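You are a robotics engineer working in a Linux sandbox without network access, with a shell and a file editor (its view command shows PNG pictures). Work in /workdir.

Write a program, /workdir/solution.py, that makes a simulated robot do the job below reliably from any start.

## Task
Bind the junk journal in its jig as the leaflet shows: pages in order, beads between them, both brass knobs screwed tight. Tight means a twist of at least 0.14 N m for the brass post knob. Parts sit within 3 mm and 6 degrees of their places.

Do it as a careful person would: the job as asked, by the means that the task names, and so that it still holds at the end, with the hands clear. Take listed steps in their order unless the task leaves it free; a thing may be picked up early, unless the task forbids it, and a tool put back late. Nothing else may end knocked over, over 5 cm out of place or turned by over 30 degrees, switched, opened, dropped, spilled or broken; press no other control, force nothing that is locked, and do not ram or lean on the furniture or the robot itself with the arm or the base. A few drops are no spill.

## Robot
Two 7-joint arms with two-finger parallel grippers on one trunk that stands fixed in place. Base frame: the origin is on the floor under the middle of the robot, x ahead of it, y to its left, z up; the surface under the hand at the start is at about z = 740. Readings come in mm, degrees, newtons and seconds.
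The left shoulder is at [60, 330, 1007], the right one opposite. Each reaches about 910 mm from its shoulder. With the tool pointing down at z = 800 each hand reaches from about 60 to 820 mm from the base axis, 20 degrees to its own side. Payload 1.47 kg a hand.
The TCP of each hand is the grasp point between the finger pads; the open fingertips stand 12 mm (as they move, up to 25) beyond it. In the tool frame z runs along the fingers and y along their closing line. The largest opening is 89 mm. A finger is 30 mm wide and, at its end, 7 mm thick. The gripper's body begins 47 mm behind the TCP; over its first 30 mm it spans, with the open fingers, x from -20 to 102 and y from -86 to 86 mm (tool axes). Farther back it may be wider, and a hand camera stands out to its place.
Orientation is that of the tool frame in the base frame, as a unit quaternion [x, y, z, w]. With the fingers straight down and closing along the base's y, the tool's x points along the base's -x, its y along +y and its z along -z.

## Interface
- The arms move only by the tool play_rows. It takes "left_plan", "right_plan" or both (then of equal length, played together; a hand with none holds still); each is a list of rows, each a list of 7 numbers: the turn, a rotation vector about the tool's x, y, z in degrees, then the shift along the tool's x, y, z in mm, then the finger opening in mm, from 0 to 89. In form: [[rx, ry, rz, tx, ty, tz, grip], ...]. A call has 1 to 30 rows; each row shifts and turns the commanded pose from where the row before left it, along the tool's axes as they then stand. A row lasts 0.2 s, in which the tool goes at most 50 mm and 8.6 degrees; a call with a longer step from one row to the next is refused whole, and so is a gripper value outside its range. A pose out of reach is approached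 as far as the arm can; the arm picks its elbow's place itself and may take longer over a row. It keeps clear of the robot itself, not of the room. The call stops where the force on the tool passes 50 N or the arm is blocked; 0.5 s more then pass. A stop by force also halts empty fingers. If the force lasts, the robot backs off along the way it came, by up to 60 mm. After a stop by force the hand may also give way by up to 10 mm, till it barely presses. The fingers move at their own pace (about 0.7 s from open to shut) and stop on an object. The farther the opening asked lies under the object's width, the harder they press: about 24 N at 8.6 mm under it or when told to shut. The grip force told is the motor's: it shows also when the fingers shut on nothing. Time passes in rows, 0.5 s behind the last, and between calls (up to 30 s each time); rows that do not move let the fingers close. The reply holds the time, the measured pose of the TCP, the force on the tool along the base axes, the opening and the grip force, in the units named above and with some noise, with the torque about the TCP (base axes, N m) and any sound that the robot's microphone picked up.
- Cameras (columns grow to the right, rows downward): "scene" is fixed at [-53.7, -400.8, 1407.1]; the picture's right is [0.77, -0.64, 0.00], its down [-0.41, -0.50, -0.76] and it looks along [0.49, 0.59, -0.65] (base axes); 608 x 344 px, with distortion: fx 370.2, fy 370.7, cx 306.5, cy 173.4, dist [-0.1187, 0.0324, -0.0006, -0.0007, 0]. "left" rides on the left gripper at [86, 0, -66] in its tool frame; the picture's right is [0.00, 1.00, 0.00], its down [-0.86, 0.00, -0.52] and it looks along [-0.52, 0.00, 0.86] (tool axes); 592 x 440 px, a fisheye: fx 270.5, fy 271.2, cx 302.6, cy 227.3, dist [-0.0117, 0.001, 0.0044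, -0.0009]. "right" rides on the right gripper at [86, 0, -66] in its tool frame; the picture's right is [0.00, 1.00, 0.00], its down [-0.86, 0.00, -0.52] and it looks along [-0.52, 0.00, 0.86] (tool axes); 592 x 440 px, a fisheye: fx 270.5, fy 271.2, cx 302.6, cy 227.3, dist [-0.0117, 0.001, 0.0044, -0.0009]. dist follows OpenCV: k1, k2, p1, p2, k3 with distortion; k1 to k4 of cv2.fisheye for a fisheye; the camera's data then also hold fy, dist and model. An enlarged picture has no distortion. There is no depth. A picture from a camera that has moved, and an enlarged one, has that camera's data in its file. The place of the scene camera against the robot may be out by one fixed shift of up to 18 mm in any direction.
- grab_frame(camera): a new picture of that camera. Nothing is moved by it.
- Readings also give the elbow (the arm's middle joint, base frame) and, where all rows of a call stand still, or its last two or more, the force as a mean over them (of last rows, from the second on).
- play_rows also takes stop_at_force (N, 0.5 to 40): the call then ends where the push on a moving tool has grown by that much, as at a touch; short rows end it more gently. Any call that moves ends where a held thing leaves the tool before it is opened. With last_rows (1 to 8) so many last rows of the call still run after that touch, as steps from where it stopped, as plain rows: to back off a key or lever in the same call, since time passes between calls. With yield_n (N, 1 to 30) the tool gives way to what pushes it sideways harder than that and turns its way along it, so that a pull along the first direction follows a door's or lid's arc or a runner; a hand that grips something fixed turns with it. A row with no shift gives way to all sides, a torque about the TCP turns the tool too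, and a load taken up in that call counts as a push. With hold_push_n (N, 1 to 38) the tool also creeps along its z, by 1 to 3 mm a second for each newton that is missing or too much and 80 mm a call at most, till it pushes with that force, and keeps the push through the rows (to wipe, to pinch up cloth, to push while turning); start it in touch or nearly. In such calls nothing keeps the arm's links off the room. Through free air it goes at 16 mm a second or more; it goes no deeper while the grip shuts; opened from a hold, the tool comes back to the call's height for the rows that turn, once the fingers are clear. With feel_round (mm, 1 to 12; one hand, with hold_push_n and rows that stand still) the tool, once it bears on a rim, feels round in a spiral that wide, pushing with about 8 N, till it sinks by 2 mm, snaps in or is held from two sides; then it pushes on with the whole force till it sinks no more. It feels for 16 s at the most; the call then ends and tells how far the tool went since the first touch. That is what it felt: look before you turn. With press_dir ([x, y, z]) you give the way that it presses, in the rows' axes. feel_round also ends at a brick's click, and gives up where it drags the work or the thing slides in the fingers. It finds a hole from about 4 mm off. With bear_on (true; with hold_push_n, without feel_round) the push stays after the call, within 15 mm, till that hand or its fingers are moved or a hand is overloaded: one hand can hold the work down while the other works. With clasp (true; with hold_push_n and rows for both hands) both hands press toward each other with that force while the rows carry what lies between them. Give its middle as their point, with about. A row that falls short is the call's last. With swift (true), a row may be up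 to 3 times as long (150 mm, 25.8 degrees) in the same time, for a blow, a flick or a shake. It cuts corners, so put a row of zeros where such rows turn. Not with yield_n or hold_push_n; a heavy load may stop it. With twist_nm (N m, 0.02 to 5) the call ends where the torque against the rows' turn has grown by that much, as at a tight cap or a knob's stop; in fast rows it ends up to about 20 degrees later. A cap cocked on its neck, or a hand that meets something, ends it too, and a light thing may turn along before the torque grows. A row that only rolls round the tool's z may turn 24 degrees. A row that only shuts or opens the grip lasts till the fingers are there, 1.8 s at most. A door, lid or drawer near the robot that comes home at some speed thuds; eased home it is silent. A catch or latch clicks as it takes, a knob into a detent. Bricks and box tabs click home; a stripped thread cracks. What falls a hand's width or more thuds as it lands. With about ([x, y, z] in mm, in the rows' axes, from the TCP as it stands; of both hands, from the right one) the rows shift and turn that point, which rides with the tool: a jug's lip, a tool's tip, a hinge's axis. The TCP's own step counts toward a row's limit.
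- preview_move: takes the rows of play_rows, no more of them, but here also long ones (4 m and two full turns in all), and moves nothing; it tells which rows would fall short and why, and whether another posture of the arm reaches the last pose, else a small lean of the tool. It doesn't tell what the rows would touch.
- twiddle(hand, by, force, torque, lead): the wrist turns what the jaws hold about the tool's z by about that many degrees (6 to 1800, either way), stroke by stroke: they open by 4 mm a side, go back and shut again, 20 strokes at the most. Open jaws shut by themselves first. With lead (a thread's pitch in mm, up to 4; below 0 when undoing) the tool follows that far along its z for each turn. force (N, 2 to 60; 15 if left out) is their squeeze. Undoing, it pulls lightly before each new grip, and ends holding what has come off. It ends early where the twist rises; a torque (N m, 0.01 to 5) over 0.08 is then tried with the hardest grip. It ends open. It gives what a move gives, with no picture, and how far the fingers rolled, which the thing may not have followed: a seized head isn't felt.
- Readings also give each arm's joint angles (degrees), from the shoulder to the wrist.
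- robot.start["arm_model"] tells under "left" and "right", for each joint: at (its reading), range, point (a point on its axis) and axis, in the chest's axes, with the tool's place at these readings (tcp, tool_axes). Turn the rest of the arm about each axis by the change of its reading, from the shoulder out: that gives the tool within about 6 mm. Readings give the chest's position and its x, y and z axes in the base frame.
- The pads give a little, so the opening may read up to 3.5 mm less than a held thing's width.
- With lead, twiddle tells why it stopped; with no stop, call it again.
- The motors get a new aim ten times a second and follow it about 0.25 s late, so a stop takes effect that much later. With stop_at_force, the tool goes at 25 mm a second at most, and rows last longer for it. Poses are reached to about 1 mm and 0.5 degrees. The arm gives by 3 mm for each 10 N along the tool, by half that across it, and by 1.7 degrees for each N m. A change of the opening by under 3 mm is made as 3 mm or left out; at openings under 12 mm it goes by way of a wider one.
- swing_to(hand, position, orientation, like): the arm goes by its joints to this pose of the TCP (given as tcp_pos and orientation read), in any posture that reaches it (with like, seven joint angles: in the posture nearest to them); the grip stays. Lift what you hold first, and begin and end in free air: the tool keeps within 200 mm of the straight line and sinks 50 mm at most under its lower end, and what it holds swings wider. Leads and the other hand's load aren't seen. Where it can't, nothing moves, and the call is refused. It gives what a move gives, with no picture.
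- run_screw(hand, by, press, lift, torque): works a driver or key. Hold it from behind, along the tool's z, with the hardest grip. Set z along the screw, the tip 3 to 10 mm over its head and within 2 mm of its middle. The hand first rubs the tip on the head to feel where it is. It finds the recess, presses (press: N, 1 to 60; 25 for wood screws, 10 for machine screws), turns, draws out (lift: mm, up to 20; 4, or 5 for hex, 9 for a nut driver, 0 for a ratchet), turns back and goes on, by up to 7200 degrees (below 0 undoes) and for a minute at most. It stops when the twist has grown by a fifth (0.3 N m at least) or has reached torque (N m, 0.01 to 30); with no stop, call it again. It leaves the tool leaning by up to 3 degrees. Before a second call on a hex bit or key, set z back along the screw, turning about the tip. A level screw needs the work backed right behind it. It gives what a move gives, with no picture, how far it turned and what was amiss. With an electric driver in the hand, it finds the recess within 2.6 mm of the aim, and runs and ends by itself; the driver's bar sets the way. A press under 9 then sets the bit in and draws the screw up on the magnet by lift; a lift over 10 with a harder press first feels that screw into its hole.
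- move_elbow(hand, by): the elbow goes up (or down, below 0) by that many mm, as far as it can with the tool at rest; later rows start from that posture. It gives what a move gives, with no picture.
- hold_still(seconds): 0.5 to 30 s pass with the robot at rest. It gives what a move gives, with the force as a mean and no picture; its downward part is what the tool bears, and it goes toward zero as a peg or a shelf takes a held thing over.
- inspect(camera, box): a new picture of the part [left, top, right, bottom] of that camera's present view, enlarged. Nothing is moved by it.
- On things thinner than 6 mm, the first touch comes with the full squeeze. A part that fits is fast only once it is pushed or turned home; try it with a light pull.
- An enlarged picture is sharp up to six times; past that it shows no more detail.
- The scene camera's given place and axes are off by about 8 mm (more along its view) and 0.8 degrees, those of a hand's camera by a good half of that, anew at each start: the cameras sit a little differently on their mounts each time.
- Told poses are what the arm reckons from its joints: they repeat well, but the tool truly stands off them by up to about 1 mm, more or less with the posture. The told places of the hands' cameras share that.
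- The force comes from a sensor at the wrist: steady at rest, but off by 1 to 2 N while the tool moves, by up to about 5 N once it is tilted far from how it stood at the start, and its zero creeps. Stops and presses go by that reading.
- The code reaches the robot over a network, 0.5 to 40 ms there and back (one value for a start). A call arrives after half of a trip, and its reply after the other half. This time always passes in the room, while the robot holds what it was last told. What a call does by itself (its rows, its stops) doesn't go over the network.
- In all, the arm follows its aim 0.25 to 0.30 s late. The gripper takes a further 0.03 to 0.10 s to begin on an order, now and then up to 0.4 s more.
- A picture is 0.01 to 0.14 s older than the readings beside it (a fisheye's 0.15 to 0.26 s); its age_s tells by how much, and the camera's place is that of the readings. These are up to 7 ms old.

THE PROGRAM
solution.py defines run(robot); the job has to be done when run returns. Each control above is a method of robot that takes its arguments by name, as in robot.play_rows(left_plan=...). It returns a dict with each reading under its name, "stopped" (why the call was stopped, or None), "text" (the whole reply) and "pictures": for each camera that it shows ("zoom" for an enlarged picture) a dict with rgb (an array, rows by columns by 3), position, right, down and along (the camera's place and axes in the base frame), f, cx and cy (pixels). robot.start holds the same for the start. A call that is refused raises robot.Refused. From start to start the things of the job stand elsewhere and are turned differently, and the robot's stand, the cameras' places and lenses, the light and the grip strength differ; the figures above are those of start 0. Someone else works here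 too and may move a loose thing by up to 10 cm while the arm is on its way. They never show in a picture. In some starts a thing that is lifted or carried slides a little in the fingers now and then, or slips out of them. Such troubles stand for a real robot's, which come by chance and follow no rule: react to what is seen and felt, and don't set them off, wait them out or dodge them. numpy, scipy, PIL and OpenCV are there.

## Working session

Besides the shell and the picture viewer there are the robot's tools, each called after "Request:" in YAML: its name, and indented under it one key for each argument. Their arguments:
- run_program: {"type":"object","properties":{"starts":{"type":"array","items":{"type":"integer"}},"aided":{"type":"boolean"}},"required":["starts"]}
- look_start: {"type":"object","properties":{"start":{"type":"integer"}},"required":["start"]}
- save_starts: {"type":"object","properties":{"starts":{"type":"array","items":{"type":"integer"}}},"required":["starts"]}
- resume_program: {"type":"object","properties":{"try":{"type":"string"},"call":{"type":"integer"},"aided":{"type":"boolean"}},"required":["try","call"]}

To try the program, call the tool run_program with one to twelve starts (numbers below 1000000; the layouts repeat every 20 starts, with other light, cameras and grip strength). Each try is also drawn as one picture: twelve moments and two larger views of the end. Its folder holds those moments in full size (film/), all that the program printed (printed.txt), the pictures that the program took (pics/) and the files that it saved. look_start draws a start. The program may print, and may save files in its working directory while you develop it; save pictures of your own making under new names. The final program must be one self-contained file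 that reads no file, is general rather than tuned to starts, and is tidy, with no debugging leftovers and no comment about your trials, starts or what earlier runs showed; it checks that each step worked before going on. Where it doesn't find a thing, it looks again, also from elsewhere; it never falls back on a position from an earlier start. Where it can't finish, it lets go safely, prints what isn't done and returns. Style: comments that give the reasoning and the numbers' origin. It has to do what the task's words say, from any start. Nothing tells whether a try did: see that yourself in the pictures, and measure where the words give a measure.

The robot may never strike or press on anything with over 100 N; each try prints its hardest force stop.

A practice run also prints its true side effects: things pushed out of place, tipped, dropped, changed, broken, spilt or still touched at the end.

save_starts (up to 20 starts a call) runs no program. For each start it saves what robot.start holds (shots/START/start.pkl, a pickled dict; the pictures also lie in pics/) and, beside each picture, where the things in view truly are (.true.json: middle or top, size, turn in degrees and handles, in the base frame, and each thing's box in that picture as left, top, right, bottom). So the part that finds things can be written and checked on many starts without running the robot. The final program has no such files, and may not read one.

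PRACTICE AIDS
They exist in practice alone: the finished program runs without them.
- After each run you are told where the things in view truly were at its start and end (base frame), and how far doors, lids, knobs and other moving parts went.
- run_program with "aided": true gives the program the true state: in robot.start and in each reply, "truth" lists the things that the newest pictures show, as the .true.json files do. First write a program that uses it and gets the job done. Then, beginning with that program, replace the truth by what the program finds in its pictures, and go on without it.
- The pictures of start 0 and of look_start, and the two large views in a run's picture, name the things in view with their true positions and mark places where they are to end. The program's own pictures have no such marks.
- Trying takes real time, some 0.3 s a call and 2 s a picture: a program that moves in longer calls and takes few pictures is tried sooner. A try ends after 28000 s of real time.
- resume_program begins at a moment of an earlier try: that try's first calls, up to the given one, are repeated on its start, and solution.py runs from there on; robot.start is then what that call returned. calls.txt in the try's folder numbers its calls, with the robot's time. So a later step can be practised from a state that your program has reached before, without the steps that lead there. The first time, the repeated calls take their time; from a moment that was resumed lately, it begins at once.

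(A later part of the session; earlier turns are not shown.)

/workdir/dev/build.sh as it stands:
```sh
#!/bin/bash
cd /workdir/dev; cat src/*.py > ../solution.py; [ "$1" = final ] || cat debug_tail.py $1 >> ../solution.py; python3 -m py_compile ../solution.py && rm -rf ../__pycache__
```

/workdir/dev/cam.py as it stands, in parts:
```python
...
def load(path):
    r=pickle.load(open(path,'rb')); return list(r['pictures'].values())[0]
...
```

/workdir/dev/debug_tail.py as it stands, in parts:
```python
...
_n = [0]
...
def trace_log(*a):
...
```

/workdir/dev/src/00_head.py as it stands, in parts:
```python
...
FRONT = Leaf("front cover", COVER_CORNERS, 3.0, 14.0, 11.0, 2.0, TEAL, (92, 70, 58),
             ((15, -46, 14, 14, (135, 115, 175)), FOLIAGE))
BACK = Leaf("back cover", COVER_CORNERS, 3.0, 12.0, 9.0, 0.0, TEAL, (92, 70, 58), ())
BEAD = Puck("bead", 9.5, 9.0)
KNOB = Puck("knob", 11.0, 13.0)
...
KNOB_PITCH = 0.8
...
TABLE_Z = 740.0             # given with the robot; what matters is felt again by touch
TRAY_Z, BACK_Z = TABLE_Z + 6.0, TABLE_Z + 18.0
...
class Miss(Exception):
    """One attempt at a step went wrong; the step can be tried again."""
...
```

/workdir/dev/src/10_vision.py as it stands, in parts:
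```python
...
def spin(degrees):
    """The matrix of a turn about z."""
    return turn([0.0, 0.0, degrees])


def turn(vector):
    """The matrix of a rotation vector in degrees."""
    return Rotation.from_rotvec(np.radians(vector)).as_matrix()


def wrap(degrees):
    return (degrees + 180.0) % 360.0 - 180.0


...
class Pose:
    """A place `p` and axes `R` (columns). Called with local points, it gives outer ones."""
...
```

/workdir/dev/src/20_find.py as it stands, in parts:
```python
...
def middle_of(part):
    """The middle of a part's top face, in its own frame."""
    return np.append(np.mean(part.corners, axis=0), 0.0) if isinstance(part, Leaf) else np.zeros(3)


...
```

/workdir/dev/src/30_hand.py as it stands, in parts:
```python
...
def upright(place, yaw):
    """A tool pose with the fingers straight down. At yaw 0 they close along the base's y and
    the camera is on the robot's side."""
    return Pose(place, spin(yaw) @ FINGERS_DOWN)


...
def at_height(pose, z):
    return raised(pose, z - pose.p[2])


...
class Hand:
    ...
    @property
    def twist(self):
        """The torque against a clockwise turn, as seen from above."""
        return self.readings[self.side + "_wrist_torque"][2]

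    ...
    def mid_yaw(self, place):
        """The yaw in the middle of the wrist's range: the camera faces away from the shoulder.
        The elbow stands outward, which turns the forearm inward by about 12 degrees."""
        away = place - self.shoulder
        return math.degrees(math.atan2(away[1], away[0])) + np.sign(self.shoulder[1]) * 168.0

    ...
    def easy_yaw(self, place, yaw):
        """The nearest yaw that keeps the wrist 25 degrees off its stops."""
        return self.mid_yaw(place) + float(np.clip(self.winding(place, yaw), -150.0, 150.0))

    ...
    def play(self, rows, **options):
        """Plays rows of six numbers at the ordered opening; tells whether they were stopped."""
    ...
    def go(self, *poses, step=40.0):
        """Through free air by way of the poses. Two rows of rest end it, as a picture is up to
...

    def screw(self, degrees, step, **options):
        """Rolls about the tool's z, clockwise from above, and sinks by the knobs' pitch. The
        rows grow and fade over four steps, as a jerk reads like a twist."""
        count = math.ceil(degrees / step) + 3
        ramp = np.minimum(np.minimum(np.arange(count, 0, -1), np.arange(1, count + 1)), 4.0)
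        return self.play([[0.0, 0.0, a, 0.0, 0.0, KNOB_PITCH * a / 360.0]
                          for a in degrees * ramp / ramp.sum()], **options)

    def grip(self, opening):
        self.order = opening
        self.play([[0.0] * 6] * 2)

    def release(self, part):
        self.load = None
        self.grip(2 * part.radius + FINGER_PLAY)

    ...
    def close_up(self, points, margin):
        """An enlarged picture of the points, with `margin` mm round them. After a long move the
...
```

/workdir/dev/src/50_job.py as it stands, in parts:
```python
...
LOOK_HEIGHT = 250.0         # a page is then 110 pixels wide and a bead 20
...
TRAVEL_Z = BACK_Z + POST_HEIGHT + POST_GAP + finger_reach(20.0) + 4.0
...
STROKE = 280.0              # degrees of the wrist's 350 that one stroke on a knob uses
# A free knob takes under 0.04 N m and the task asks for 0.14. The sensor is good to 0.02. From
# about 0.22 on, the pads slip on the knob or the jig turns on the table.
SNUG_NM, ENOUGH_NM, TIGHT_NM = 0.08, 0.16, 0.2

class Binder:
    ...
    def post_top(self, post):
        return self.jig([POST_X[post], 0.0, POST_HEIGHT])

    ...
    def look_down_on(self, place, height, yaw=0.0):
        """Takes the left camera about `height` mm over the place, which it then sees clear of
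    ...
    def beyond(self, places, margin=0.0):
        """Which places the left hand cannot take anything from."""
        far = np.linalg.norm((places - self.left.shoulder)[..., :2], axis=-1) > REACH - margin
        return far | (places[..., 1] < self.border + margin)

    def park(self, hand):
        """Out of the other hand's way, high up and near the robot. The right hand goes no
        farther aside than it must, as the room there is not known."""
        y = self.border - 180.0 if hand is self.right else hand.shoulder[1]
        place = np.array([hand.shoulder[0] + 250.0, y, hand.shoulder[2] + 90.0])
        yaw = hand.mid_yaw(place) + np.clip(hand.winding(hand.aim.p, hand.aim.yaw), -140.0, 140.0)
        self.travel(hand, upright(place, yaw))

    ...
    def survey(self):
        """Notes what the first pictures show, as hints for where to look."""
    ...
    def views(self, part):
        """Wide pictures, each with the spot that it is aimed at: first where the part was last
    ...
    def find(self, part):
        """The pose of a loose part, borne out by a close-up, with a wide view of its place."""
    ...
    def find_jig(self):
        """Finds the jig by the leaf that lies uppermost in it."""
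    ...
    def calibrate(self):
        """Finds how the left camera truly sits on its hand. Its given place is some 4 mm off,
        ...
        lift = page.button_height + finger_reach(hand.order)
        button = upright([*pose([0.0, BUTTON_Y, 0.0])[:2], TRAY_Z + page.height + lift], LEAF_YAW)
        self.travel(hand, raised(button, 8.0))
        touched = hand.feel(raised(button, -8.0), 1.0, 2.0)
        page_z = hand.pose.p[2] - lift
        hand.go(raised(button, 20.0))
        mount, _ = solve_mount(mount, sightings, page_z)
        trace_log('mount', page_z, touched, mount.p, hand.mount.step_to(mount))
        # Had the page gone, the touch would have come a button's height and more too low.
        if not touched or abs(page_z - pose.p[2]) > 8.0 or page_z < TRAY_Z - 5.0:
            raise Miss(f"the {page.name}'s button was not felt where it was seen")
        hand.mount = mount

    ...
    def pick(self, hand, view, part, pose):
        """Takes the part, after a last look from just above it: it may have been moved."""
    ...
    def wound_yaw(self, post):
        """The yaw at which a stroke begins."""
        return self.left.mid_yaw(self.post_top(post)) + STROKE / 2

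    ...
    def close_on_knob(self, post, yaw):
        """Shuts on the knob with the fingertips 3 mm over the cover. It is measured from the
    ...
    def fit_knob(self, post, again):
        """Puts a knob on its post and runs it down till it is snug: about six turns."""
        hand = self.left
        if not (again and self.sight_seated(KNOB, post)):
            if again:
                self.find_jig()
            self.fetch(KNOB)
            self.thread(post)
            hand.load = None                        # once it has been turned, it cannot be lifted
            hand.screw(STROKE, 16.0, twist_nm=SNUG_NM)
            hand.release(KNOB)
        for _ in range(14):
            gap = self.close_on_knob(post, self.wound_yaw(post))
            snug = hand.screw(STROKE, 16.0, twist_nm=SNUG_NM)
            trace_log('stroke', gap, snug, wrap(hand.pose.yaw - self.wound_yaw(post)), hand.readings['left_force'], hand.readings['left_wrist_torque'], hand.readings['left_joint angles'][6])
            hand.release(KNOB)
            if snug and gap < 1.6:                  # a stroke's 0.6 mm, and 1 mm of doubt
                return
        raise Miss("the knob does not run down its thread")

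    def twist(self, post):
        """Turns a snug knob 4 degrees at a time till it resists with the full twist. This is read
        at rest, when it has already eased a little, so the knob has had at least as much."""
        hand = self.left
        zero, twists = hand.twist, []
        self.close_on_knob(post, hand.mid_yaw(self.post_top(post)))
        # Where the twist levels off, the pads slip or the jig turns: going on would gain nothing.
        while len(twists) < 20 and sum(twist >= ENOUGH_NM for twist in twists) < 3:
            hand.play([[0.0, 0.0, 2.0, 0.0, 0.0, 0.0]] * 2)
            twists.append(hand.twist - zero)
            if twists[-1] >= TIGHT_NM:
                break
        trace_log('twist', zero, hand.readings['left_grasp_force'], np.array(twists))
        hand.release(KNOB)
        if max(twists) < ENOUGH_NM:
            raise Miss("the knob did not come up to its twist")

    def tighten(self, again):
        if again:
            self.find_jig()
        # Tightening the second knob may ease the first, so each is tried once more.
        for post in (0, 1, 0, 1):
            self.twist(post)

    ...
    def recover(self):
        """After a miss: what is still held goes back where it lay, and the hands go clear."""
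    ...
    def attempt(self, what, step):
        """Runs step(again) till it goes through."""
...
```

View /workdir/runs/047_start13/film.png

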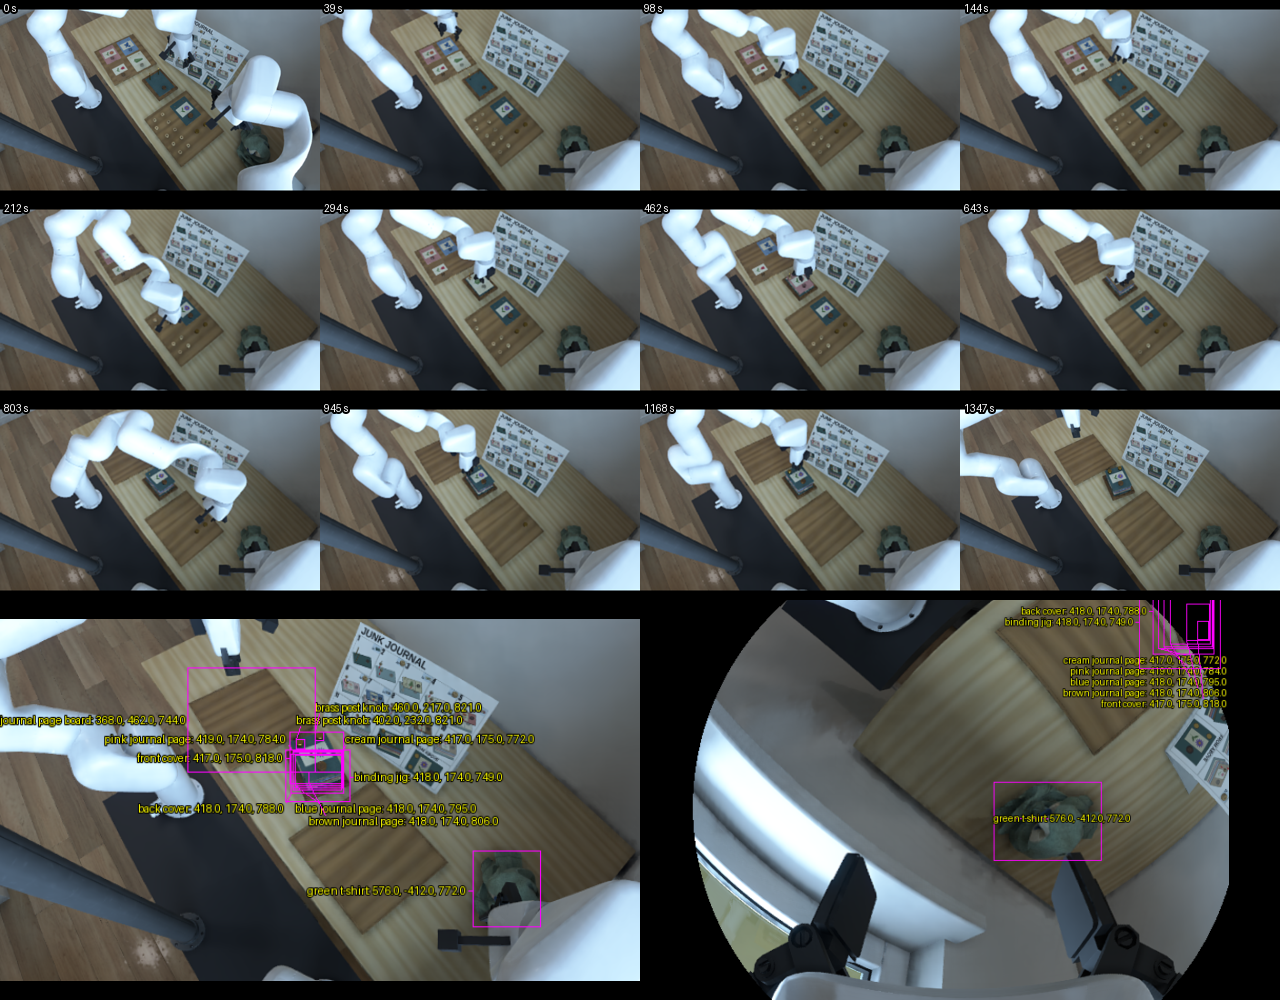

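```bash
cd /workdir/runs/047_start9; ls film; grep -A70 "DONE the front" log.txt | grep -E "knob|stroke" | cut -c1-140 | head -70
```

```text
00_0s.png
01_51s.png
02_88s.png
03_149s.png
04_211s.png
05_328s.png
06_459s.png
07_669s.png
08_783s.png
09_973s.png
10_1142s.png
11_1411s.png
#501   guess knob [(False, True, 542, -263, 759), (False, True, 502, -269, 759)]
#503   measure knob [ 2.7  -0.98  2.94  0.    0.    0.  ] [0.83 0.97]
#507   measure knob [ 5.44 -0.28 -6.89  0.    0.    0.  ] [0.8 1. ]
#511 grip knob [ 545.   -263.98  761.94] [ 0.3   0.78 -0.84] 22.00 22.00
#518   guess knob [(False, True, 486, -187, 759), (False, True, 502, -267, 759), (True, True, 508, -15, 759), (True, True, 487, -11, 759)]
#520   measure knob [-0.3   0.25  6.24  0.    0.    0.  ] [0.77 0.83]
#523   measure knob [ 1.31  0.7  -5.15  0.    0.    0.  ] [0.83 1.  ]
#527 grip knob [ 487.01 -187.03  760.1 ] [-0.11 -0.07  0.1 ] 21.60 22.40
#532   measure knob [-0.02 -0.58 -1.78  0.01  0.1  -0.  ] [0.98 0.65]
#543   measure knob [0.3  1.   1.76 0.   0.   0.  ] [0.98 0.83]
#546 stroke 4.26 False 79.69 [0.2, 0.5, 0.3] [-0.06, 0.11, -0.02] -151.80
#552   measure knob [0.33 0.72 1.11 0.   0.   0.  ] [0.97 0.81]
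#555 stroke 3.61 False 80.05 [0.5, 0.6, 0.2] [-0.04, 0.1, -0.02] -151.50
#561   measure knob [ 0.28 -0.22  0.39  0.    0.    0.  ] [0.98 0.78]
#564 stroke 2.89 False 80.06 [1.0, -0.4, 0.0] [0.01, 0.14, -0.03] -151.10
#570   measure knob [-0.11  0.81  0.06  0.    0.    0.  ] [1.   0.75]
#573 stroke 2.56 False 79.75 [-0.1, 1.1, 0.5] [-0.04, 0.11, 0.0] -151.80
#579   measure knob [ 0.71 -0.   -0.79  0.    0.    0.  ] [1.   0.86]
#582 stroke 1.71 False 80.17 [0.4, 0.5, 0.1] [-0.06, 0.13, -0.04] -151.30
#588   measure knob [-0.48  0.5  -1.31  0.    0.    0.  ] [1.   0.89]
#591 stroke 1.19 False 79.91 [0.4, 1.1, -0.6] [-0.15, 0.12, -0.03] -151.40
#597   measure knob [ 0.2   0.44 -2.07  0.    0.    0.  ] [1.   0.83]
#600 stroke 0.43 True 151.10 [0.2, 0.1, -0.1] [-0.07, 0.13, -0.04] -81.70
#601 DONE knob 1 1110.80 [28.0, 12.2, -3.1, 124.1, 1.0, 43.7, -81.7] 
#603   guess knob [(False, True, 501, -267, 759), (True, True, 508, -12, 759), (True, True, 482, -6, 759), (True, True, 540, -11, 759)]
#605   measure knob [ 1.01 -0.36  4.99  0.    0.    0.  ] [0.67 0.84]
#609   measure knob [ 6.13 -3.84 -9.92  0.    0.    0.  ] [1.   0.97]
#613 grip knob [ 502.71 -268.09  763.99] [ 0.59 -0.11  0.61] 22.00 22.60
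#620   guess knob [(False, True, 457, -212, 759), (True, True, 484, -7, 759), (True, True, 509, -12, 759), (True, True, 554, -10, 759)]
#622   measure knob [-0.8   0.74  6.08  0.    0.    0.  ] [0.78 0.86]
#625   measure knob [ 1.38 -0.6  -6.3   0.    0.    0.  ] [0.98 0.94]
#629 grip knob [ 458.29 -211.95  758.78] [-0.19 -0.95  0.52] 22.00 23.00
#634   measure knob [ 0.02  0.4  -0.3   0.06  0.12 -0.  ] [0.97 0.64]
#645   measure knob [0.73 1.13 1.46 0.   0.   0.  ] [1.   0.83]
#648 stroke 3.96 False 79.61 [0.2, 1.0, -0.2] [-0.16, 0.13, 0.01] -143.70
#653   measure knob [0.52 1.13 1.12 0.   0.   0.  ] [1.   0.69]
#656 stroke 3.62 False 79.59 [0.1, 1.1, 0.2] [-0.1, 0.06, -0.01] -144.10
#661   measure knob [0.6  1.39 0.59 0.   0.   0.  ] [1.   0.78]
#664 stroke 3.09 False 79.20 [0.0, 0.8, -0.2] [-0.06, 0.1, -0.01] -144.80
#669   measure knob [ 1.36  1.48 -0.03  0.    0.    0.  ] [1.   0.81]
#672 stroke 2.47 False 79.23 [-0.1, 0.4, 0.1] [-0.07, 0.09, -0.03] -144.00
#677   measure knob [ 0.04  0.65 -0.53  0.    0.    0.  ] [1.   0.71]
#680 stroke 1.97 False 79.28 [0.4, 0.6, -0.2] [-0.06, 0.15, 0.01] -144.90
#685   measure knob [ 0.55  1.24 -1.46  0.    0.    0.  ] [1.   0.89]
#688 stroke 1.04 False 79.14 [0.5, 0.0, -0.3] [-0.03, 0.2, -0.02] -145.10
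#693   measure knob [ 0.26  1.03 -1.93  0.    0.    0.  ] [1.   0.86]
#696 stroke 0.57 True 148.20 [-0.2, 0.4, -0.7] [-0.06, 0.03, -0.09] -79.80
#697 DONE knob 2 1324.60 [9.9, 21.9, 12.4, 110.6, -5.9, 48.1, -79.3] 
#700   measure knob [ 0.11  2.64 -1.74  0.    0.    0.  ] [0.88 0.94]
#704   measure knob [-0.08  0.04 -2.49  0.    0.    0.  ] [0.86 0.94]
#717   measure knob [ 0.4  -2.45 -2.26  0.    0.    0.  ] [0.88 0.97]
#721   measure knob [-0.37  0.23 -2.71  0.    0.    0.  ] [0.98 0.94]
#739   measure knob [ 0.43  2.05 -2.    0.    0.    0.  ] [0.88 0.97]
#743   measure knob [-0.21  0.09 -2.49  0.    0.    0.  ] [0.88 0.97]
#756   measure knob [-0.01 -2.21 -2.15  0.    0.    0.  ] [0.86 0.97]
```

```bash
cd /workdir/runs; for s in 10 18; do for n in $(grep "AGAIN.*slipped" 047_start$s/log.txt | sed 's/#\([0-9]*\).*/\1/'); do echo "-- $s $n"; sed -n "$((n-1)),$((n))p" 047_start$s/poses.txt | cut -c1-62; awk -v n=$n '{k=substr($1,2)+0} k>n' 047_start$s/log.txt | grep -v tint | awk '{print} /grip /{exit}' | tail -5 | cut -c1-130; done; done
```

```text
-- 10 327
326 play_rows left 560.5 [ 311.1 -108.3  772.5] 89.7 18.8 [59.
327 play_rows left 562.1 [341.7 -59.1 794.5] 79.6 9.9 [52.7, 1
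#347   guess bead [(False, True, 319, -94, 755), (False, True, 320, -196, 755), (False, True, 371, -196, 755), (True, True, 467, -
#349   measure bead [0.52 0.57 0.34 0.   0.   0.  ] [1.   1.   0.96 0.89]
#349   grasp 20.00 0.01
#352   measure bead [-0.38 -0.   -0.49  0.    0.    0.  ] [1.   1.   0.96 1.  ]
#356 grip bead [319.64 -94.36 754.85] [ 0.06 -0.44  0.55] 18.80 15.50
-- 10 357
356 play_rows left 613.4 [319.7 -94.8 772.7] 19.8 18.8 [54.0, 
357 play_rows left 616.4 [390.4  19.1 860.5] 19.8 9.9 [40.3, 5
#374   guess bead [(False, True, 390, 18, 755), (False, True, 372, -197, 755), (False, True, 320, -197, 755)]
#376   measure bead [0.71 0.62 0.12 0.   0.   0.  ] [1.   0.97 0.96 0.75]
#376   grasp 20.00 0.01
#379   measure bead [-0.37  0.1  -0.43  0.    0.    0.  ] [1.   0.98 0.92 1.  ]
#383 grip bead [390.77  19.39 754.68] [-0.57  0.51  1.62] 17.50 13.10
-- 18 101
100 play_rows left 171.7 [443.9 287.1 773.3] -91.3 24.0 [19.4,
101 play_rows left 173.4 [442.2 268.3 864.5] -91.1 15.2 [20.3,
#118   guess cream page 0.90 [445.31 377.84 748.  ] -0.00
#120   measure cream page [-0.27  0.04  0.2   0.06  0.03 -0.54] [1. 1. 1. 1.]
#120   grasp 270.00 0.00
#123   measure cream page [ 0.25  0.06 -0.01 -0.05 -0.1  -0.05] [1. 1. 1. 1.]
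#127 grip cream page [445.28 377.94 748.19] [ 0.6  -0.14 -1.01] 24.00 21.90
-- 18 348
347 play_rows left 594.9 [ 322.  -196.3  772.6] 19.9 17.6 [44.
348 play_rows left 597.0 [364.  -90.5 794.6] 19.8 10.0 [31.0, 
#370   guess bead [(False, True, 343, -130, 755), (False, True, 320, -248, 755), (False, True, 268, -248, 755)]
#372   measure bead [0.04 1.01 1.99 0.   0.   0.  ] [1.   0.8  0.92 0.5 ]
#372   grasp 60.00 0.26
#377   measure bead [-0.13 -0.39  0.02  0.    0.    0.  ] [0.78 0.44 0.68 0.45]
#381 grip bead [ 343.72 -130.34  757.01] [ 0.48  0.04 -0.01] 17.60 19.40
-- 18 487
486 play_rows left 834.4 [398.8 -69.4 774. ] 93.2 28.1 [42.7, 
487 play_rows left 837.2 [405.6 -30.2 863.8] 138.8 19.2 [44.3,
#504   guess front cover 0.88 [ 445.51 -113.24  749.  ] -150.00
#506   measure front cover [ 0.9   0.11  0.68  1.11  0.05 -0.7 ] [1. 1. 1. 1.]
#506   grasp 270.00 0.00
#509   measure front cover [ 0.05  0.29 -0.12  0.1   0.   -0.01] [1. 1. 1. 1.]
#513 grip front cover [ 446.46 -112.84  749.56] [-0.08 -0.23 -0.39] 28.10 21.60
```

```bash
cd /workdir/dev; python3 - <<'E'
import json
for s in range(20):
    T={}
    for c in ('scene','left','right'):
        for t in json.load(open('/workdir/shots/%d/pics/000_%s.true.json'%(s,c)))['things']: T[t['name']]=t
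    j,b,p=[T.get(n) for n in ('binding jig','journal bead board','journal page board')]; l=T.get('journal leaflet')
    print(s,*[(t['centre'][:2],t['yaw']) if t else None for t in (j,b,p,l)])
print({n:t['size'] for n,t in T.items()})
print(T['spacer bead'])
E
```

```text
0 None None None None
1 None None None None
2 None None None None
3 None None None None
4 None None None None
5 None None None None
6 None None None None
7 None None None None
8 None None None None
9 None None None None
10 None None None None
11 None None None None
12 None None None None
13 None None None None
14 None None None None
15 None None None None
16 None None None None
17 None None None None
18 None None None None
19 None None None None
{'spacer bead': [19.0, 19.0, 9.0], 'cream journal page': [134.0, 99.0, 11.0], 'pink journal page': [134.0, 99.0, 11.0], 'blue journal page': [134.0, 99.0, 11.0], 'brown journal page': [134.0, 99.0, 11.0], 'front cover': [140.0, 105.0, 14.0], 'brass post knob': [22.0, 22.0, 13.0]}
{'name': 'spacer bead', 'centre': [322.0, -148.0, 750.0], 'size': [19.0, 19.0, 9.0], 'yaw': -90.0, 'tilt': 0, 'foot_top_z': [746.0, 755.0], 'box': [353, 52, 370, 67]}
```

```bash
cd /workdir/dev; python3 - <<'E'
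p='src/50_job.py'; s=open(p).read()
def rep(a,b):
    global s
    assert s.count(a)==1,(a,s.count(a)); s=s.replace(a,b)
rep('''        # Had the page gone, the touch would have come a button's height and more too low.
        if not touched or abs(page_z - pose.p[2]) > 8.0 or page_z < TRAY_Z - 5.0:''',
'''        # Had the page gone, the touch would have come a button's height and more too low.
        if not touched or abs(page_z - TRAY_Z - page.height) > 5.0:''')
a=s.index('    def twist(self'); b=s.index('    def tighten')
s=s[:a]+'''    def twist(self, post):
        """Turns a snug knob till it resists with the full twist. It is done briskly, since the
        jig creeps round on the table for as long as the twist lasts."""
        hand = self.left
        for wanted in TIGHT_NM:
            zero = hand.twist
            self.close_on_knob(post, hand.mid_yaw(self.post_top(post)))
            # The stop counts from the twist that shutting on the knob's facets has left.
            y0, t0 = hand.pose.yaw, hand.twist
            hand.play([[0.0, 0.0, 3.0, 0.0, 0.0, 0.0]] * 20,
                      twist_nm=wanted + max(zero - hand.twist, 0.0))
            resisted = "torque" in (hand.readings["stopped"] or "")
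            trace_log('twist', wanted, zero, t0, resisted, wrap(y0 - hand.pose.yaw), hand.twist, hand.readings['left_grasp_force'])
            hand.release(KNOB)
            if resisted:
                return
        raise Miss("the knob did not come up to its twist")

'''+s[b:]
rep('''# A free knob takes under 0.04 N m and the task asks for 0.14. The sensor is good to 0.02. From
# about 0.22 on, the pads slip on the knob or the jig turns on the table.
SNUG_NM, ENOUGH_NM, TIGHT_NM = 0.08, 0.16, 0.2''',
'''SNUG_NM = 0.08              # a free knob takes under 0.04 N m
# The task asks for 0.14 N m, and the sensor is good to 0.02. The pads slip on a knob at about
# 0.01 N m for each newton of grip, so the second figure is for a weak grip.
TIGHT_NM = (0.2, 0.17)''')
rep('''            hand.screw(STROKE, 16.0, twist_nm=SNUG_NM)
            hand.release(KNOB)
        for _ in range(14):
            gap = self.close_on_knob(post, self.wound_yaw(post))
            snug = hand.screw(STROKE, 16.0, twist_nm=SNUG_NM)
''','''            hand.screw(STROKE, np.zeros(3), SNUG_NM)
            hand.release(KNOB)
        home = self.post_top(post)
        for _ in range(14):
            gap = self.close_on_knob(post, self.wound_yaw(post))
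            # A stroke drags the loose jig by about a millimetre; the next one takes it back.
            snug = hand.screw(STROKE, np.clip(home - self.post_top(post), -2.0, 2.0), SNUG_NM)
''')
open(p,'w').write(s)
p='src/30_hand.py'; s=open(p).read()
a=s.index('    def screw'); b=s.index('    def grip')
s=s[:a]+'''    def screw(self, degrees, shift, twist):
        """Rolls about the tool's z, clockwise from above, while it sinks by the knobs' pitch and
        shifts level by `shift`. Tells whether the twist stopped it. The rows grow to 16 degrees
        and fade again over four steps, as a jerk reads like a twist."""
        count = math.ceil(degrees / 16.0) + 3
        ramp = np.minimum(np.minimum(np.arange(count, 0, -1), np.arange(1, count + 1)), 4.0)
        shares = ramp / ramp.sum()
        way = self.aim.R.T @ shift + [0.0, 0.0, KNOB_PITCH * degrees / 360.0]
        return self.play([[0.0, 0.0, share * degrees, *share * way @ spin(done * degrees)]
                          for share, done in zip(shares, np.cumsum(shares) - shares)],
                         twist_nm=twist)

'''+s[b:]
open(p,'w').write(s)
E
cat > x_a.py <<'E'

def run(robot):
    import json
    b = Binder(robot); h = b.left
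    b.survey(); b.park(b.right); b.attempt('cal', lambda a: b.calibrate()); b.attempt('jig', lambda a: b.find_jig())
    rng = np.random.default_rng(int(abs(h.first_view.rgb.sum())) % 100000)
    def things():
        T = robot.grab_frame(camera='left')['truth']; return T if isinstance(T, list) else T['things']
    def all_beads():
        out = {}
        for pic in ('scene',):
            T = robot.grab_frame(camera=pic)['truth']; T = T if isinstance(T, list) else T['things']
        return T
    home = b.last_seen[BEAD].copy()
    b.look_down_on(np.append(home[:2], TRAY_Z), LOOK_HEIGHT); T = things()
    beads = [np.array(t['centre']) for t in T if 'bead' in t['name'] and 'board' not in t['name']]
    cover = b.last_seen.get(FRONT, home + [140, 50, 0])
    jm = b.jig(middle_of(BACK))
    beads.sort(key=lambda p: -p[1])
    rest = beads[-3:]
    plans = [('rim', b.jig([-120, -100, 0]), 62), ('rim', np.array([home[0], beads[0][1] - 20, 0]), 68), ('flat', b.jig([rng.uniform(-40, 40), -165, 0]), 60),
             ('flat', b.jig([rng.uniform(-40, 40), -128, 0]), 95), ('flat', b.jig([rng.uniform(-30, 30), -50, 0]), 95),
             ('flat', rest[0] + [7, 3, 0], 28), ('flat', cover + [rng.uniform(-15, 15), 0, 0], 28), ('rim', b.jig([rng.uniform(-30, 30), -165, 0]), 62)]
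    for p, (kind, place, height) in zip(beads, plans):
        try:
            b.last_seen[BEAD] = p
            pose, view = b.find(BEAD)
            if b.beyond(pose.p): continue
            b.pick(h, view, BEAD, pose)
            yaw = rng.uniform(-30, 60)
            over = upright([place[0], place[1], TRAVEL_Z], h.easy_yaw(place, yaw))
            h.go(at_height(h.aim, TRAVEL_Z), over)
            if kind == 'rim':
                over = upright([place[0], place[1], TRAVEL_Z + 20], rng.uniform(-40, 10))
                h.go(over)
                t = over
                for i in range(10):
                    t = t @ Pose([0, 0, 0], turn([0, 8.3, 0])); 
                h.play([[0, 8.3, 0, 0, 0, 0]] * 10)
                h.play([[0, 0, 0, *h.aim.R.T @ [0, 0, (TABLE_Z + height - h.aim.p[2]) / 5]]] * 5, stop_at_force=5.0)
                print('tilted', np.round(h.pose.p), np.round(h.pose.R[:, 2], 2))
                h.load = None; h.grip(45.0)
                h.play([[0, 0, 0, *h.aim.R.T @ [0, 0, 20.0]]] * 5)
                h.play([[0, -8.3, 0, 0, 0, 0]] * 10)
            else:
                h.go(at_height(over, TABLE_Z + height + 25))
                h.load = None; h.grip(35.0)
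                h.go(over)
        except Miss as m:
            print('miss', kind, m); b.recover()
    h.grip(30.0)
    seen = {}
    for view, spot in b.views(BEAD):
        if spot[1] > b.border + 500: continue
        for t in things():
            if t['name'] == 'spacer bead': seen[tuple(t['centre'])] = t
    trace_log('SCATTERED', b)
    recs = []
    for c, t in seen.items():
        print(c, t['yaw'], t['tilt'], t['foot_top_z'])
        for yaw in (0.0, 90.0):
            try:
                b.look_down_on(np.array(c) + spin(yaw) @ [0, 100.0, 0], 180.0, yaw)
                h.close_up([c], 30.0); recs.append((_n[0], c, t['tilt']))
            except Miss as m: print(m)
    json.dump(dict(beads=list(seen.values()), recs=recs), open('scatter.json', 'w'))
E
python3 - <<'E'
import numpy as np
from scipy.spatial.transform import Rotation as R
F=np.diag([-1.,1,-1]); print((F@R.from_rotvec([0,np.radians(83),0]).as_matrix()).round(2))
E
```

```text
[[-0.12  0.   -0.99]
 [ 0.    1.    0.  ]
 [ 0.99  0.   -0.12]]
```

```bash
cd /workdir/dev; python3 - <<'E'
s=open('x_a.py').read()
s=s.replace("TRAVEL_Z + 20], rng.uniform(-40, 10))","TRAVEL_Z + 20], h.mid_yaw(place) + rng.uniform(-25, 25))")
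s=s.replace("8.3","7.9").replace("0]), 62)","0]), 48)").replace("0]), 68)","0]), 54)")
open('x_a.py','w').write(s)
E
./build.sh x_a.py
```

```text
(no output)
```

Request:
run_program:
  starts: [14,2,10,19]
  aided: true

```text
start 14: the program ran to its end; ended at 452 s after 308 calls; force stops 0; side effects: none; picture: runs/048_start14/film.png
truly, at the start (base frame, mm): spacer bead middle [277.0, 36.0, 750.0], turned -103.0 degrees; spacer bead middle [269.0, -3.0, 750.0], turned -89.0 degrees; cream journal page middle [435.0, 411.0, 751.0], turned -93.0 degrees; spacer bead middle [269.0, -55.0, 750.0], turned -89.0 degrees; spacer bead middle [270.0, -107.0, 750.0], turned -89.0 degrees; pink journal page middle [315.0, 568.0, 751.0], turned -93.0 degrees; spacer bead middle [271.0, -159.0, 750.0], turned -89.0 degrees; spacer bead middle [320.0, 50.0, 750.0], turned -89.0 degrees; blue journal page middle [442.0, 561.0, 751.0], turned -93.0 degrees; spacer bead middle [321.0, -2.0, 750.0], turned -89.0 degrees; spacer bead middle [321.0, -54.0, 750.0], turned -89.0 degrees; brown journal page middle [307.0, 418.0, 751.0], turned -93.0 degrees; spacer bead middle [322.0, -106.0, 750.0], turned -89.0 degrees; spacer bead middle [323.0, -158.0, 750.0], turned -89.0 degrees; front cover middle [434.0, -4.0, 753.0], turned -89.0 degrees; brass post knob middle [423.0, -119.0, 752.0], turned -52.0 degrees
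truly, at the end (base frame, mm): spacer bead middle [309.0, 11.0, 750.0], turned -81.0 degrees; spacer bead middle [403.0, 100.0, 744.0], turned -103.0 degrees; cream journal page middle [435.0, 411.0, 751.0], turned -93.0 degrees; spacer bead middle [423.0, 123.0, 744.0], turned -112.0 degrees; spacer bead middle [270.0, -107.0, 750.0], turned -89.0 degrees; pink journal page middle [315.0, 568.0, 751.0], turned -93.0 degrees; spacer bead middle [271.0, -159.0, 750.0], turned -89.0 degrees; spacer bead middle [361.0, 5.0, 750.0], turned -133.0 degrees; blue journal page middle [443.0, 561.0, 751.0], turned -93.0 degrees; spacer bead middle [322.0, -4.0, 750.0], turned -88.0 degrees; spacer bead middle [402.0, 223.0, 762.0], turned -147.0 degrees; brown journal page middle [307.0, 418.0, 751.0], turned -93.0 degrees; spacer bead middle [424.0, -9.0, 753.0], turned -119.0 degrees; spacer bead middle [323.0, -158.0, 750.0], turned -89.0 degrees; front cover middle [434.0, -4.0, 753.0], turned -89.0 degrees; brass post knob middle [423.0, -119.0, 752.0], turned -52.0 degrees
tilted [305. 173. 884.] [ 0.22 -0.51 -0.83]
tilted [292.  30. 794.] [ 0.45 -0.66 -0.6 ]
miss flat the fingers met something beside the bead
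tilted [408. 106. 792.] [ 0.57 -0.8  -0.19]
(309.0, 11.0, 750.0) -81.0 0 [746.0, 755.0]
(403.0, 100.0, 744.0) -103.0 0 [740.0, 749.0]
(423.0, 123.0, 744.0) -112.0 0 [740.0, 749.0]
(270.0, -107.0, 750.0) -89.0 0 [746.0, 755.0]
(271.0, -159.0, 750.0) -89.0 0 [746.0, 755.0]
(361.0, 5.0, 750.0) -133.0 180 [746.0, 755.0]
(322.0, -4.0, 750.0) -88.0 0 [746.0, 755.0]
(402.0, 223.0, 762.0) -147.0 0 [758.0, 767.0]
(424.0, -9.0, 753.0) -119.0 0 [749.0, 758.0]
(323.0, -158.0, 750.0) -89.0 0 [746.0, 755.0]

start 2: the program crashed; ended at 345 s after 228 calls; force stops 0; side effects: none; picture: runs/048_start2/film.png
truly, at the start (base frame, mm): spacer bead middle [270.0, 60.0, 750.0], turned -90.0 degrees; spacer bead middle [270.0, 8.0, 750.0], turned -90.0 degrees; cream journal page middle [418.0, 418.0, 751.0], turned -100.0 degrees; spacer bead middle [270.0, -44.0, 750.0], turned -90.0 degrees; spacer bead middle [253.0, -94.0, 750.0], turned 123.0 degrees; pink journal page middle [317.0, 587.0, 751.0], turned -100.0 degrees; spacer bead middle [270.0, -148.0, 750.0], turned -90.0 degrees; spacer bead middle [322.0, 60.0, 750.0], turned -90.0 degrees; blue journal page middle [443.0, 566.0, 751.0], turned -100.0 degrees; spacer bead middle [322.0, 8.0, 750.0], turned -90.0 degrees; spacer bead middle [322.0, -44.0, 750.0], turned -90.0 degrees; brown journal page middle [292.0, 439.0, 751.0], turned -100.0 degrees; spacer bead middle [322.0, -96.0, 750.0], turned -90.0 degrees; spacer bead middle [322.0, -148.0, 750.0], turned -90.0 degrees; front cover middle [435.0, 5.0, 753.0], turned -90.0 degrees; brass post knob middle [405.0, -120.0, 752.0], turned 90.0 degrees
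truly, at the end (base frame, mm): spacer bead middle [315.0, 107.0, 749.0], turned 95.0 degrees; spacer bead middle [408.0, 84.0, 752.0], turned 160.0 degrees; cream journal page middle [418.0, 418.0, 751.0], turned -100.0 degrees; spacer bead middle [270.0, -45.0, 750.0], turned -89.0 degrees; spacer bead middle [419.0, 10.0, 753.0], turned 103.0 degrees; pink journal page middle [317.0, 587.0, 751.0], turned -100.0 degrees; spacer bead middle [270.0, -148.0, 750.0], turned -90.0 degrees; spacer bead middle [361.0, 110.0, 744.0], turned 108.0 degrees; blue journal page middle [442.0, 566.0, 751.0], turned -99.0 degrees; spacer bead middle [387.0, 144.0, 762.0], turned -167.0 degrees; spacer bead middle [449.0, 110.0, 749.0], turned -168.0 degrees; brown journal page middle [292.0, 439.0, 751.0], turned -100.0 degrees; spacer bead middle [322.0, -96.0, 750.0], turned -90.0 degrees; spacer bead middle [322.0, -148.0, 750.0], turned -90.0 degrees; front cover middle [435.0, 5.0, 753.0], turned -90.0 degrees; brass post knob middle [405.0, -120.0, 752.0], turned 90.0 degrees
tilted [306. 172. 788.] [ 0.29 -0.69 -0.66]
tilted [326.  40. 818.] [ 0.34 -0.92 -0.19]
miss flat the left hand did not get to [401. 222. 864.]
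tilted [454. 107. 796.] [ 0.84 -0.51 -0.19]
Traceback (most recent call last):
  File "solution.py", line 1586, in run
    for view, spot in b.views(BEAD):
                      ~~~~~~~^^^^^^
  File "solution.py", line 1046, in views
    self.look_down_on(spot, LOOK_HEIGHT)
    ~~~~~~~~~~~~~~~~~^^^^^^^^^^^^^^^^^^^
  File "solution.py", line 1005, in look_down_on
    self.travel(self.left, upright(target, self.left.easy_yaw(target, yaw)))
    ~~~~~~~~~~~^^^^^^^^^^^^^^^^^^^^^^^^^^^^^^^^^^^^^^^^^^^^^^^^^^^^^^^^^^^^^
  File "solution.py", line 976, in travel
    hand.go(*way, target)
    ~~~~~~~^^^^^^^^^^^^^^
  File "solution.py", line 748, in go
    raise Miss(f"the {self.side} hand did not get to {np.round(poses[-1].p)}")
<run_path>.Miss: the left hand did not get to [ 321. -174.  930.]

start 10: the program crashed; ended at 253 s after 181 calls; force stops 0; side effects: none; picture: runs/048_start10/film.png
truly, at the start (base frame, mm): spacer bead middle [320.0, 10.0, 750.0], turned -90.0 degrees; spacer bead middle [320.0, -42.0, 750.0], turned -90.0 degrees; cream journal page middle [487.0, 358.0, 751.0], turned -91.0 degrees; spacer bead middle [320.0, -94.0, 750.0], turned -90.0 degrees; spacer bead middle [320.0, -146.0, 750.0], turned -90.0 degrees; pink journal page middle [363.0, 511.0, 751.0], turned -91.0 degrees; spacer bead middle [320.0, -198.0, 750.0], turned -90.0 degrees; spacer bead middle [372.0, 10.0, 750.0], turned -90.0 degrees; blue journal page middle [491.0, 508.0, 751.0], turned -91.0 degrees; spacer bead middle [372.0, -42.0, 750.0], turned -90.0 degrees; spacer bead middle [372.0, -94.0, 750.0], turned -90.0 degrees; brown journal page middle [359.0, 361.0, 751.0], turned -91.0 degrees; spacer bead middle [372.0, -146.0, 750.0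], turned -90.0 degrees; spacer bead middle [372.0, -198.0, 750.0], turned -90.0 degrees; front cover middle [485.0, -65.0, 753.0], turned -73.0 degrees; brass post knob middle [455.0, -170.0, 752.0], turned 90.0 degrees
truly, at the end (base frame, mm): spacer bead middle [343.0, 238.0, 744.0], turned 131.0 degrees; spacer bead middle [474.0, 57.0, 744.0], turned -70.0 degrees; cream journal page middle [487.0, 358.0, 751.0], turned -91.0 degrees; spacer bead middle [473.0, 173.0, 762.0], turned -85.0 degrees; spacer bead middle [320.0, -146.0, 750.0], turned -90.0 degrees; pink journal page middle [363.0, 511.0, 751.0], turned -91.0 degrees; spacer bead middle [320.0, -198.0, 750.0], turned -90.0 degrees; spacer bead middle [305.0, -9.0, 750.0], turned -92.0 degrees; blue journal page middle [491.0, 508.0, 751.0], turned -91.0 degrees; spacer bead middle [469.0, 90.0, 758.0], turned -85.0 degrees; spacer bead middle [372.0, -94.0, 750.0], turned -91.0 degrees; brown journal page middle [359.0, 361.0, 751.0], turned -91.0 degrees; spacer bead middle [372.0, -146.0, 750.0], turned -90.0 degrees; spacer bead middle [372.0, -198.0, 750.0], turned -90.0 degrees; front cover middle [485.0, -65.0, 753.0], turned -73.0 degrees; brass post knob middle [455.0, -170.0, 752.0], turned 90.0 degrees
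tilted [355. 122. 795.] [ 0.64 -0.74 -0.2 ]
miss rim the bead is no longer where it was
miss flat the left hand did not get to [ 379. -143.  864.]
miss flat the left hand did not get to [ 331. -146.  930.]
miss rim the left hand did not get to [ 383. -146.  930.]
Traceback (most recent call last):
  File "solution.py", line 1586, in run
    for view, spot in b.views(BEAD):
                      ~~~~~~~^^^^^^
  File "solution.py", line 1046, in views
    self.look_down_on(spot, LOOK_HEIGHT)
    ~~~~~~~~~~~~~~~~~^^^^^^^^^^^^^^^^^^^
  File "solution.py", line 1005, in look_down_on
    self.travel(self.left, upright(target, self.left.easy_yaw(target, yaw)))
    ~~~~~~~~~~~^^^^^^^^^^^^^^^^^^^^^^^^^^^^^^^^^^^^^^^^^^^^^^^^^^^^^^^^^^^^^
  File "solution.py", line 976, in travel
    hand.go(*way, target)
    ~~~~~~~^^^^^^^^^^^^^^
  File "solution.py", line 748, in go
    raise Miss(f"the {self.side} hand did not get to {np.round(poses[-1].p)}")
<run_path>.Miss: the left hand did not get to [ 383. -146.  930.]

start 19: the program crashed; ended at 325 s after 210 calls; force stops 0; side effects: none; picture: runs/048_start19/film.png
truly, at the start (base frame, mm): spacer bead middle [252.0, 64.0, 750.0], turned -144.0 degrees; spacer bead middle [270.0, 8.0, 750.0], turned -90.0 degrees; cream journal page middle [418.0, 444.0, 751.0], turned -89.0 degrees; spacer bead middle [270.0, -44.0, 750.0], turned -90.0 degrees; spacer bead middle [270.0, -96.0, 750.0], turned -90.0 degrees; pink journal page middle [288.0, 592.0, 751.0], turned -89.0 degrees; spacer bead middle [261.0, -157.0, 750.0], turned -53.0 degrees; spacer bead middle [322.0, 60.0, 750.0], turned -90.0 degrees; blue journal page middle [416.0, 594.0, 751.0], turned -89.0 degrees; spacer bead middle [322.0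, 8.0, 750.0], turned -90.0 degrees; spacer bead middle [322.0, -44.0, 750.0], turned -90.0 degrees; brown journal page middle [290.0, 442.0, 751.0], turned -89.0 degrees; spacer bead middle [306.0, -102.0, 750.0], turned 33.0 degrees; spacer bead middle [322.0, -148.0, 750.0], turned -90.0 degrees; front cover middle [435.0, 5.0, 753.0], turned -90.0 degrees; brass post knob middle [405.0, -120.0, 752.0], turned 90.0 degrees
truly, at the end (base frame, mm): spacer bead middle [486.0, 120.0, 749.0], turned 60.0 degrees; spacer bead middle [388.0, 118.0, 744.0], turned -94.0 degrees; cream journal page middle [418.0, 444.0, 751.0], turned -89.0 degrees; spacer bead middle [431.0, 222.0, 762.0], turned -64.0 degrees; spacer bead middle [449.0, 9.0, 753.0], turned -90.0 degrees; pink journal page middle [288.0, 592.0, 751.0], turned -89.0 degrees; spacer bead middle [261.0, -157.0, 750.0], turned -53.0 degrees; spacer bead middle [283.0, 43.0, 750.0], turned 164.0 degrees; blue journal page middle [416.0, 594.0, 751.0], turned -89.0 degrees; spacer bead middle [387.0, 144.0, 762.0], turned -56.0 degrees; spacer bead middle [332.0, -79.0, 750.0], turned -15.0 degrees; brown journal page middle [290.0, 442.0, 751.0], turned -89.0 degrees; spacer bead middle [449.0, 95.0, 753.0], turned -16.0 degrees; spacer bead middle [322.0, -148.0, 750.0], turned -90.0 degrees; front cover middle [435.0, 5.0, 753.0], turned -90.0 degrees; brass post knob middle [405.0, -120.0, 752.0], turned 90.0 degrees
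tilted [306. 171. 874.] [ 0.5  -0.25 -0.83]
tilted [289.  41. 849.] [ 0.61 -0.71 -0.34]
tilted [449. 107. 796.] [ 0.88 -0.44 -0.19]
Traceback (most recent call last):
  File "solution.py", line 1586, in run
    for view, spot in b.views(BEAD):
                      ~~~~~~~^^^^^^
  File "solution.py", line 1046, in views
    self.look_down_on(spot, LOOK_HEIGHT)
    ~~~~~~~~~~~~~~~~~^^^^^^^^^^^^^^^^^^^
  File "solution.py", line 1005, in look_down_on
    self.travel(self.left, upright(target, self.left.easy_yaw(target, yaw)))
    ~~~~~~~~~~~^^^^^^^^^^^^^^^^^^^^^^^^^^^^^^^^^^^^^^^^^^^^^^^^^^^^^^^^^^^^^
  File "solution.py", line 976, in travel
    hand.go(*way, target)
    ~~~~~~~^^^^^^^^^^^^^^
  File "solution.py", line 748, in go
    raise Miss(f"the {self.side} hand did not get to {np.round(poses[-1].p)}")
<run_path>.Miss: the left hand did not get to [ 321. -183.  930.]
```

```bash
cd /workdir/runs; for s in 2 10 19; do tail -3 048_start$s/poses.txt | cut -c1-125; grep -E "SHORT|STOP" 048_start$s/log.txt | tail -2 | cut -c1-250; done; python3 - <<'E'
import pickle
s=pickle.load(open('/workdir/shots/0/start.pkl','rb'))
for k,v in s['arm_model']['left'].items(): print(k,v)
E
for d in 047_start*; do python3 - <<E
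import re,numpy as np
J=[]
for l in open('$d/poses.txt'):
    if ' left ' in l: J.append(eval(re.findall(r'\[[^\]]*\]',l)[1]))
J=np.array(J); print('$d',J.min(0).astype(int),J.max(0).astype(int), len([1 for l in open('$d/poses.txt') if 'move_elbow' in l]))
E
done
```

```text
224 play_rows left 343.8 [ 325.3 -154.9  930.8] 0.1 29.6 [-113.7, -64.7, 150.5, 25.1, -153.6, -92.4, 54.4] [-0.1, 0.2, 0.1] [
225 play_rows left 344.5 [ 325.4 -154.9  930.5] 0.1 29.6 [-114.2, -65.5, 150.6, 23.4, -153.5, -93.1, 54.7] [0.0, 0.5, 0.6] [-
226 play_rows left 345.2 [ 324.9 -156.1  930.3] 0.2 29.6 [-113.8, -65.1, 150.2, 24.3, -153.2, -92.6, 54.6] [0.0, 0.5, 0.3] [-
#225 SHORT left hand out of reach, approached as far as the arm can: row 1 (row 1: joint 6 at its end (1 is at the shoulder); short by 19.0 mm and 1.0 degrees)
#226 SHORT left hand out of reach, approached as far as the arm can: row 1 (row 1: joint 6 at its end (1 is at the shoulder); short by 19.0 mm and 1.0 degrees)
178 play_rows left 251.8 [ 353.3 -128.9  913.5] 5.8 30.0 [175.5, -56.5, -92.7, 100.8, -57.6, 81.3, -81.1] [-0.3, 0.6, -0.4] [
179 play_rows left 252.5 [ 354.2 -129.5  914.6] 5.8 30.0 [175.5, -57.6, -91.9, 100.4, -58.6, 82.3, -80.8] [-0.2, 0.7, -0.5] [
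180 play_rows left 253.3 [ 356.6 -129.4  915.3] 5.8 30.0 [175.6, -57.1, -92.3, 100.1, -58.1, 82.1, -81.3] [-0.3, 0.7, -0.4] [
#179 SHORT left hand out of reach, approached as far as the arm can: row 1 (row 1: joint 1 at its end (1 is at the shoulder); short by 37.0 mm and 6.0 degrees)
#180 SHORT left hand out of reach, approached as far as the arm can: row 1 (row 1: joint 1 at its end (1 is at the shoulder); short by 34.0 mm and 6.0 degrees)
206 play_rows left 323.3 [ 319.  -158.2  929.9] -0.1 30.1 [-111.4, -64.8, 143.4, 26.6, -147.4, -92.6, 52.9] [-0.1, 0.2, -0.1]
207 play_rows left 324.3 [ 319.  -160.3  929.7] -0.2 30.1 [-112.0, -66.1, 142.1, 24.1, -145.8, -93.4, 53.2] [0.0, 0.1, 0.1] [
208 play_rows left 325.0 [ 318.6 -161.6  929.5] -0.2 30.1 [-111.8, -66.1, 141.7, 24.0, -145.4, -93.3, 53.3] [0.0, 0.2, 0.1] [
#207 SHORT left hand out of reach, approached as far as the arm can: row 1 (row 1: joint 6 at its end (1 is at the shoulder); short by 23.0 mm and 1.0 degrees)
#208 SHORT left hand out of reach, approached as far as the arm can: row 1 (row 1: joint 6 at its end (1 is at the shoulder); short by 22.0 mm and 1.0 degrees)
at [66.65, -15.99, -36.23, 114.75, -9.54, 78.45, -146.59]
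range [[-175.0, 175.0], [-116.0, 118.0], [-175.0, 175.0], [-3.0, 181.0], [-175.0, 175.0], [-95.0, 178.0], [-175.0, 175.0]]
point [[60.0, 330.0, 0.0], [60.0, 330.0, 0.0], [28.0, 404.1, 281.7], [72.6, 379.0, 293.3], [372.6, 196.5, 299.5], [372.6, 196.5, 299.5], [436.0, 154.6, 202.5]]
axis [[0.0, 0.0, -1.0], [0.9181, 0.3964, 0.0], [0.1092, -0.2529, -0.9613], [0.5153, 0.8414, -0.1628], [-0.8177, 0.5396, 0.2006], [0.5507, 0.8347, -0.0005], [0.0006, 0.0002, 1.0]]
slides [False, False, False, False, False, False, False]
tcp [435.9, 154.6, 52.7]
tool_axes [[-1.0, 0.0001, 0.0006], [0.0001, 1.0, -0.0002], [-0.0006, -0.0002, -1.0]]
047_start0 [ -26  -44  -79   82  -46   23 -159] [ 80  40  23 173  21  92 146] 29
047_start10 [  -3  -44  -42   63  -18   23 -164] [ 62  55  24 163  16  92 145] 25
047_start11 [ -68  -45  -53   50  -46   23 -162] [ 71  54  83 162  26  93 150] 39
047_start12 [ -29  -54  -76   59  -59   23 -165] [ 87  44  22 171  23  92 148] 45
047_start13 [-137  -56 -105   75  -62   23 -162] [119  54 152 176  45  92 146] 65
047_start14 [  64  -32 -167  101  -28   31 -155] [159  49 -94 150  17  96 137] 134
047_start15 [ -16  -44  -50   58  -19   23 -161] [ 59  48  33 159  17  92 146] 41
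047_start16 [ -20  -44  -60   51  -28   27 -162] [ 69  58  45 150  29  92 142] 47
047_start17 [ -32  -44  -82   94  -48   22 -162] [ 83  33  28 170  16  91 143] 44
047_start18 [ -45  -44  -91   52  -32   23 -162] [107  60  64 171  51  92 142] 47
047_start6 [  -9  -44  -41   51  -19   23 -161] [ 66  55  29 160  20  92 148] 37
047_start9 [   0  -44  -44   49  -40   24 -162] [ 71  56  52 153  24  92 155] 44
```

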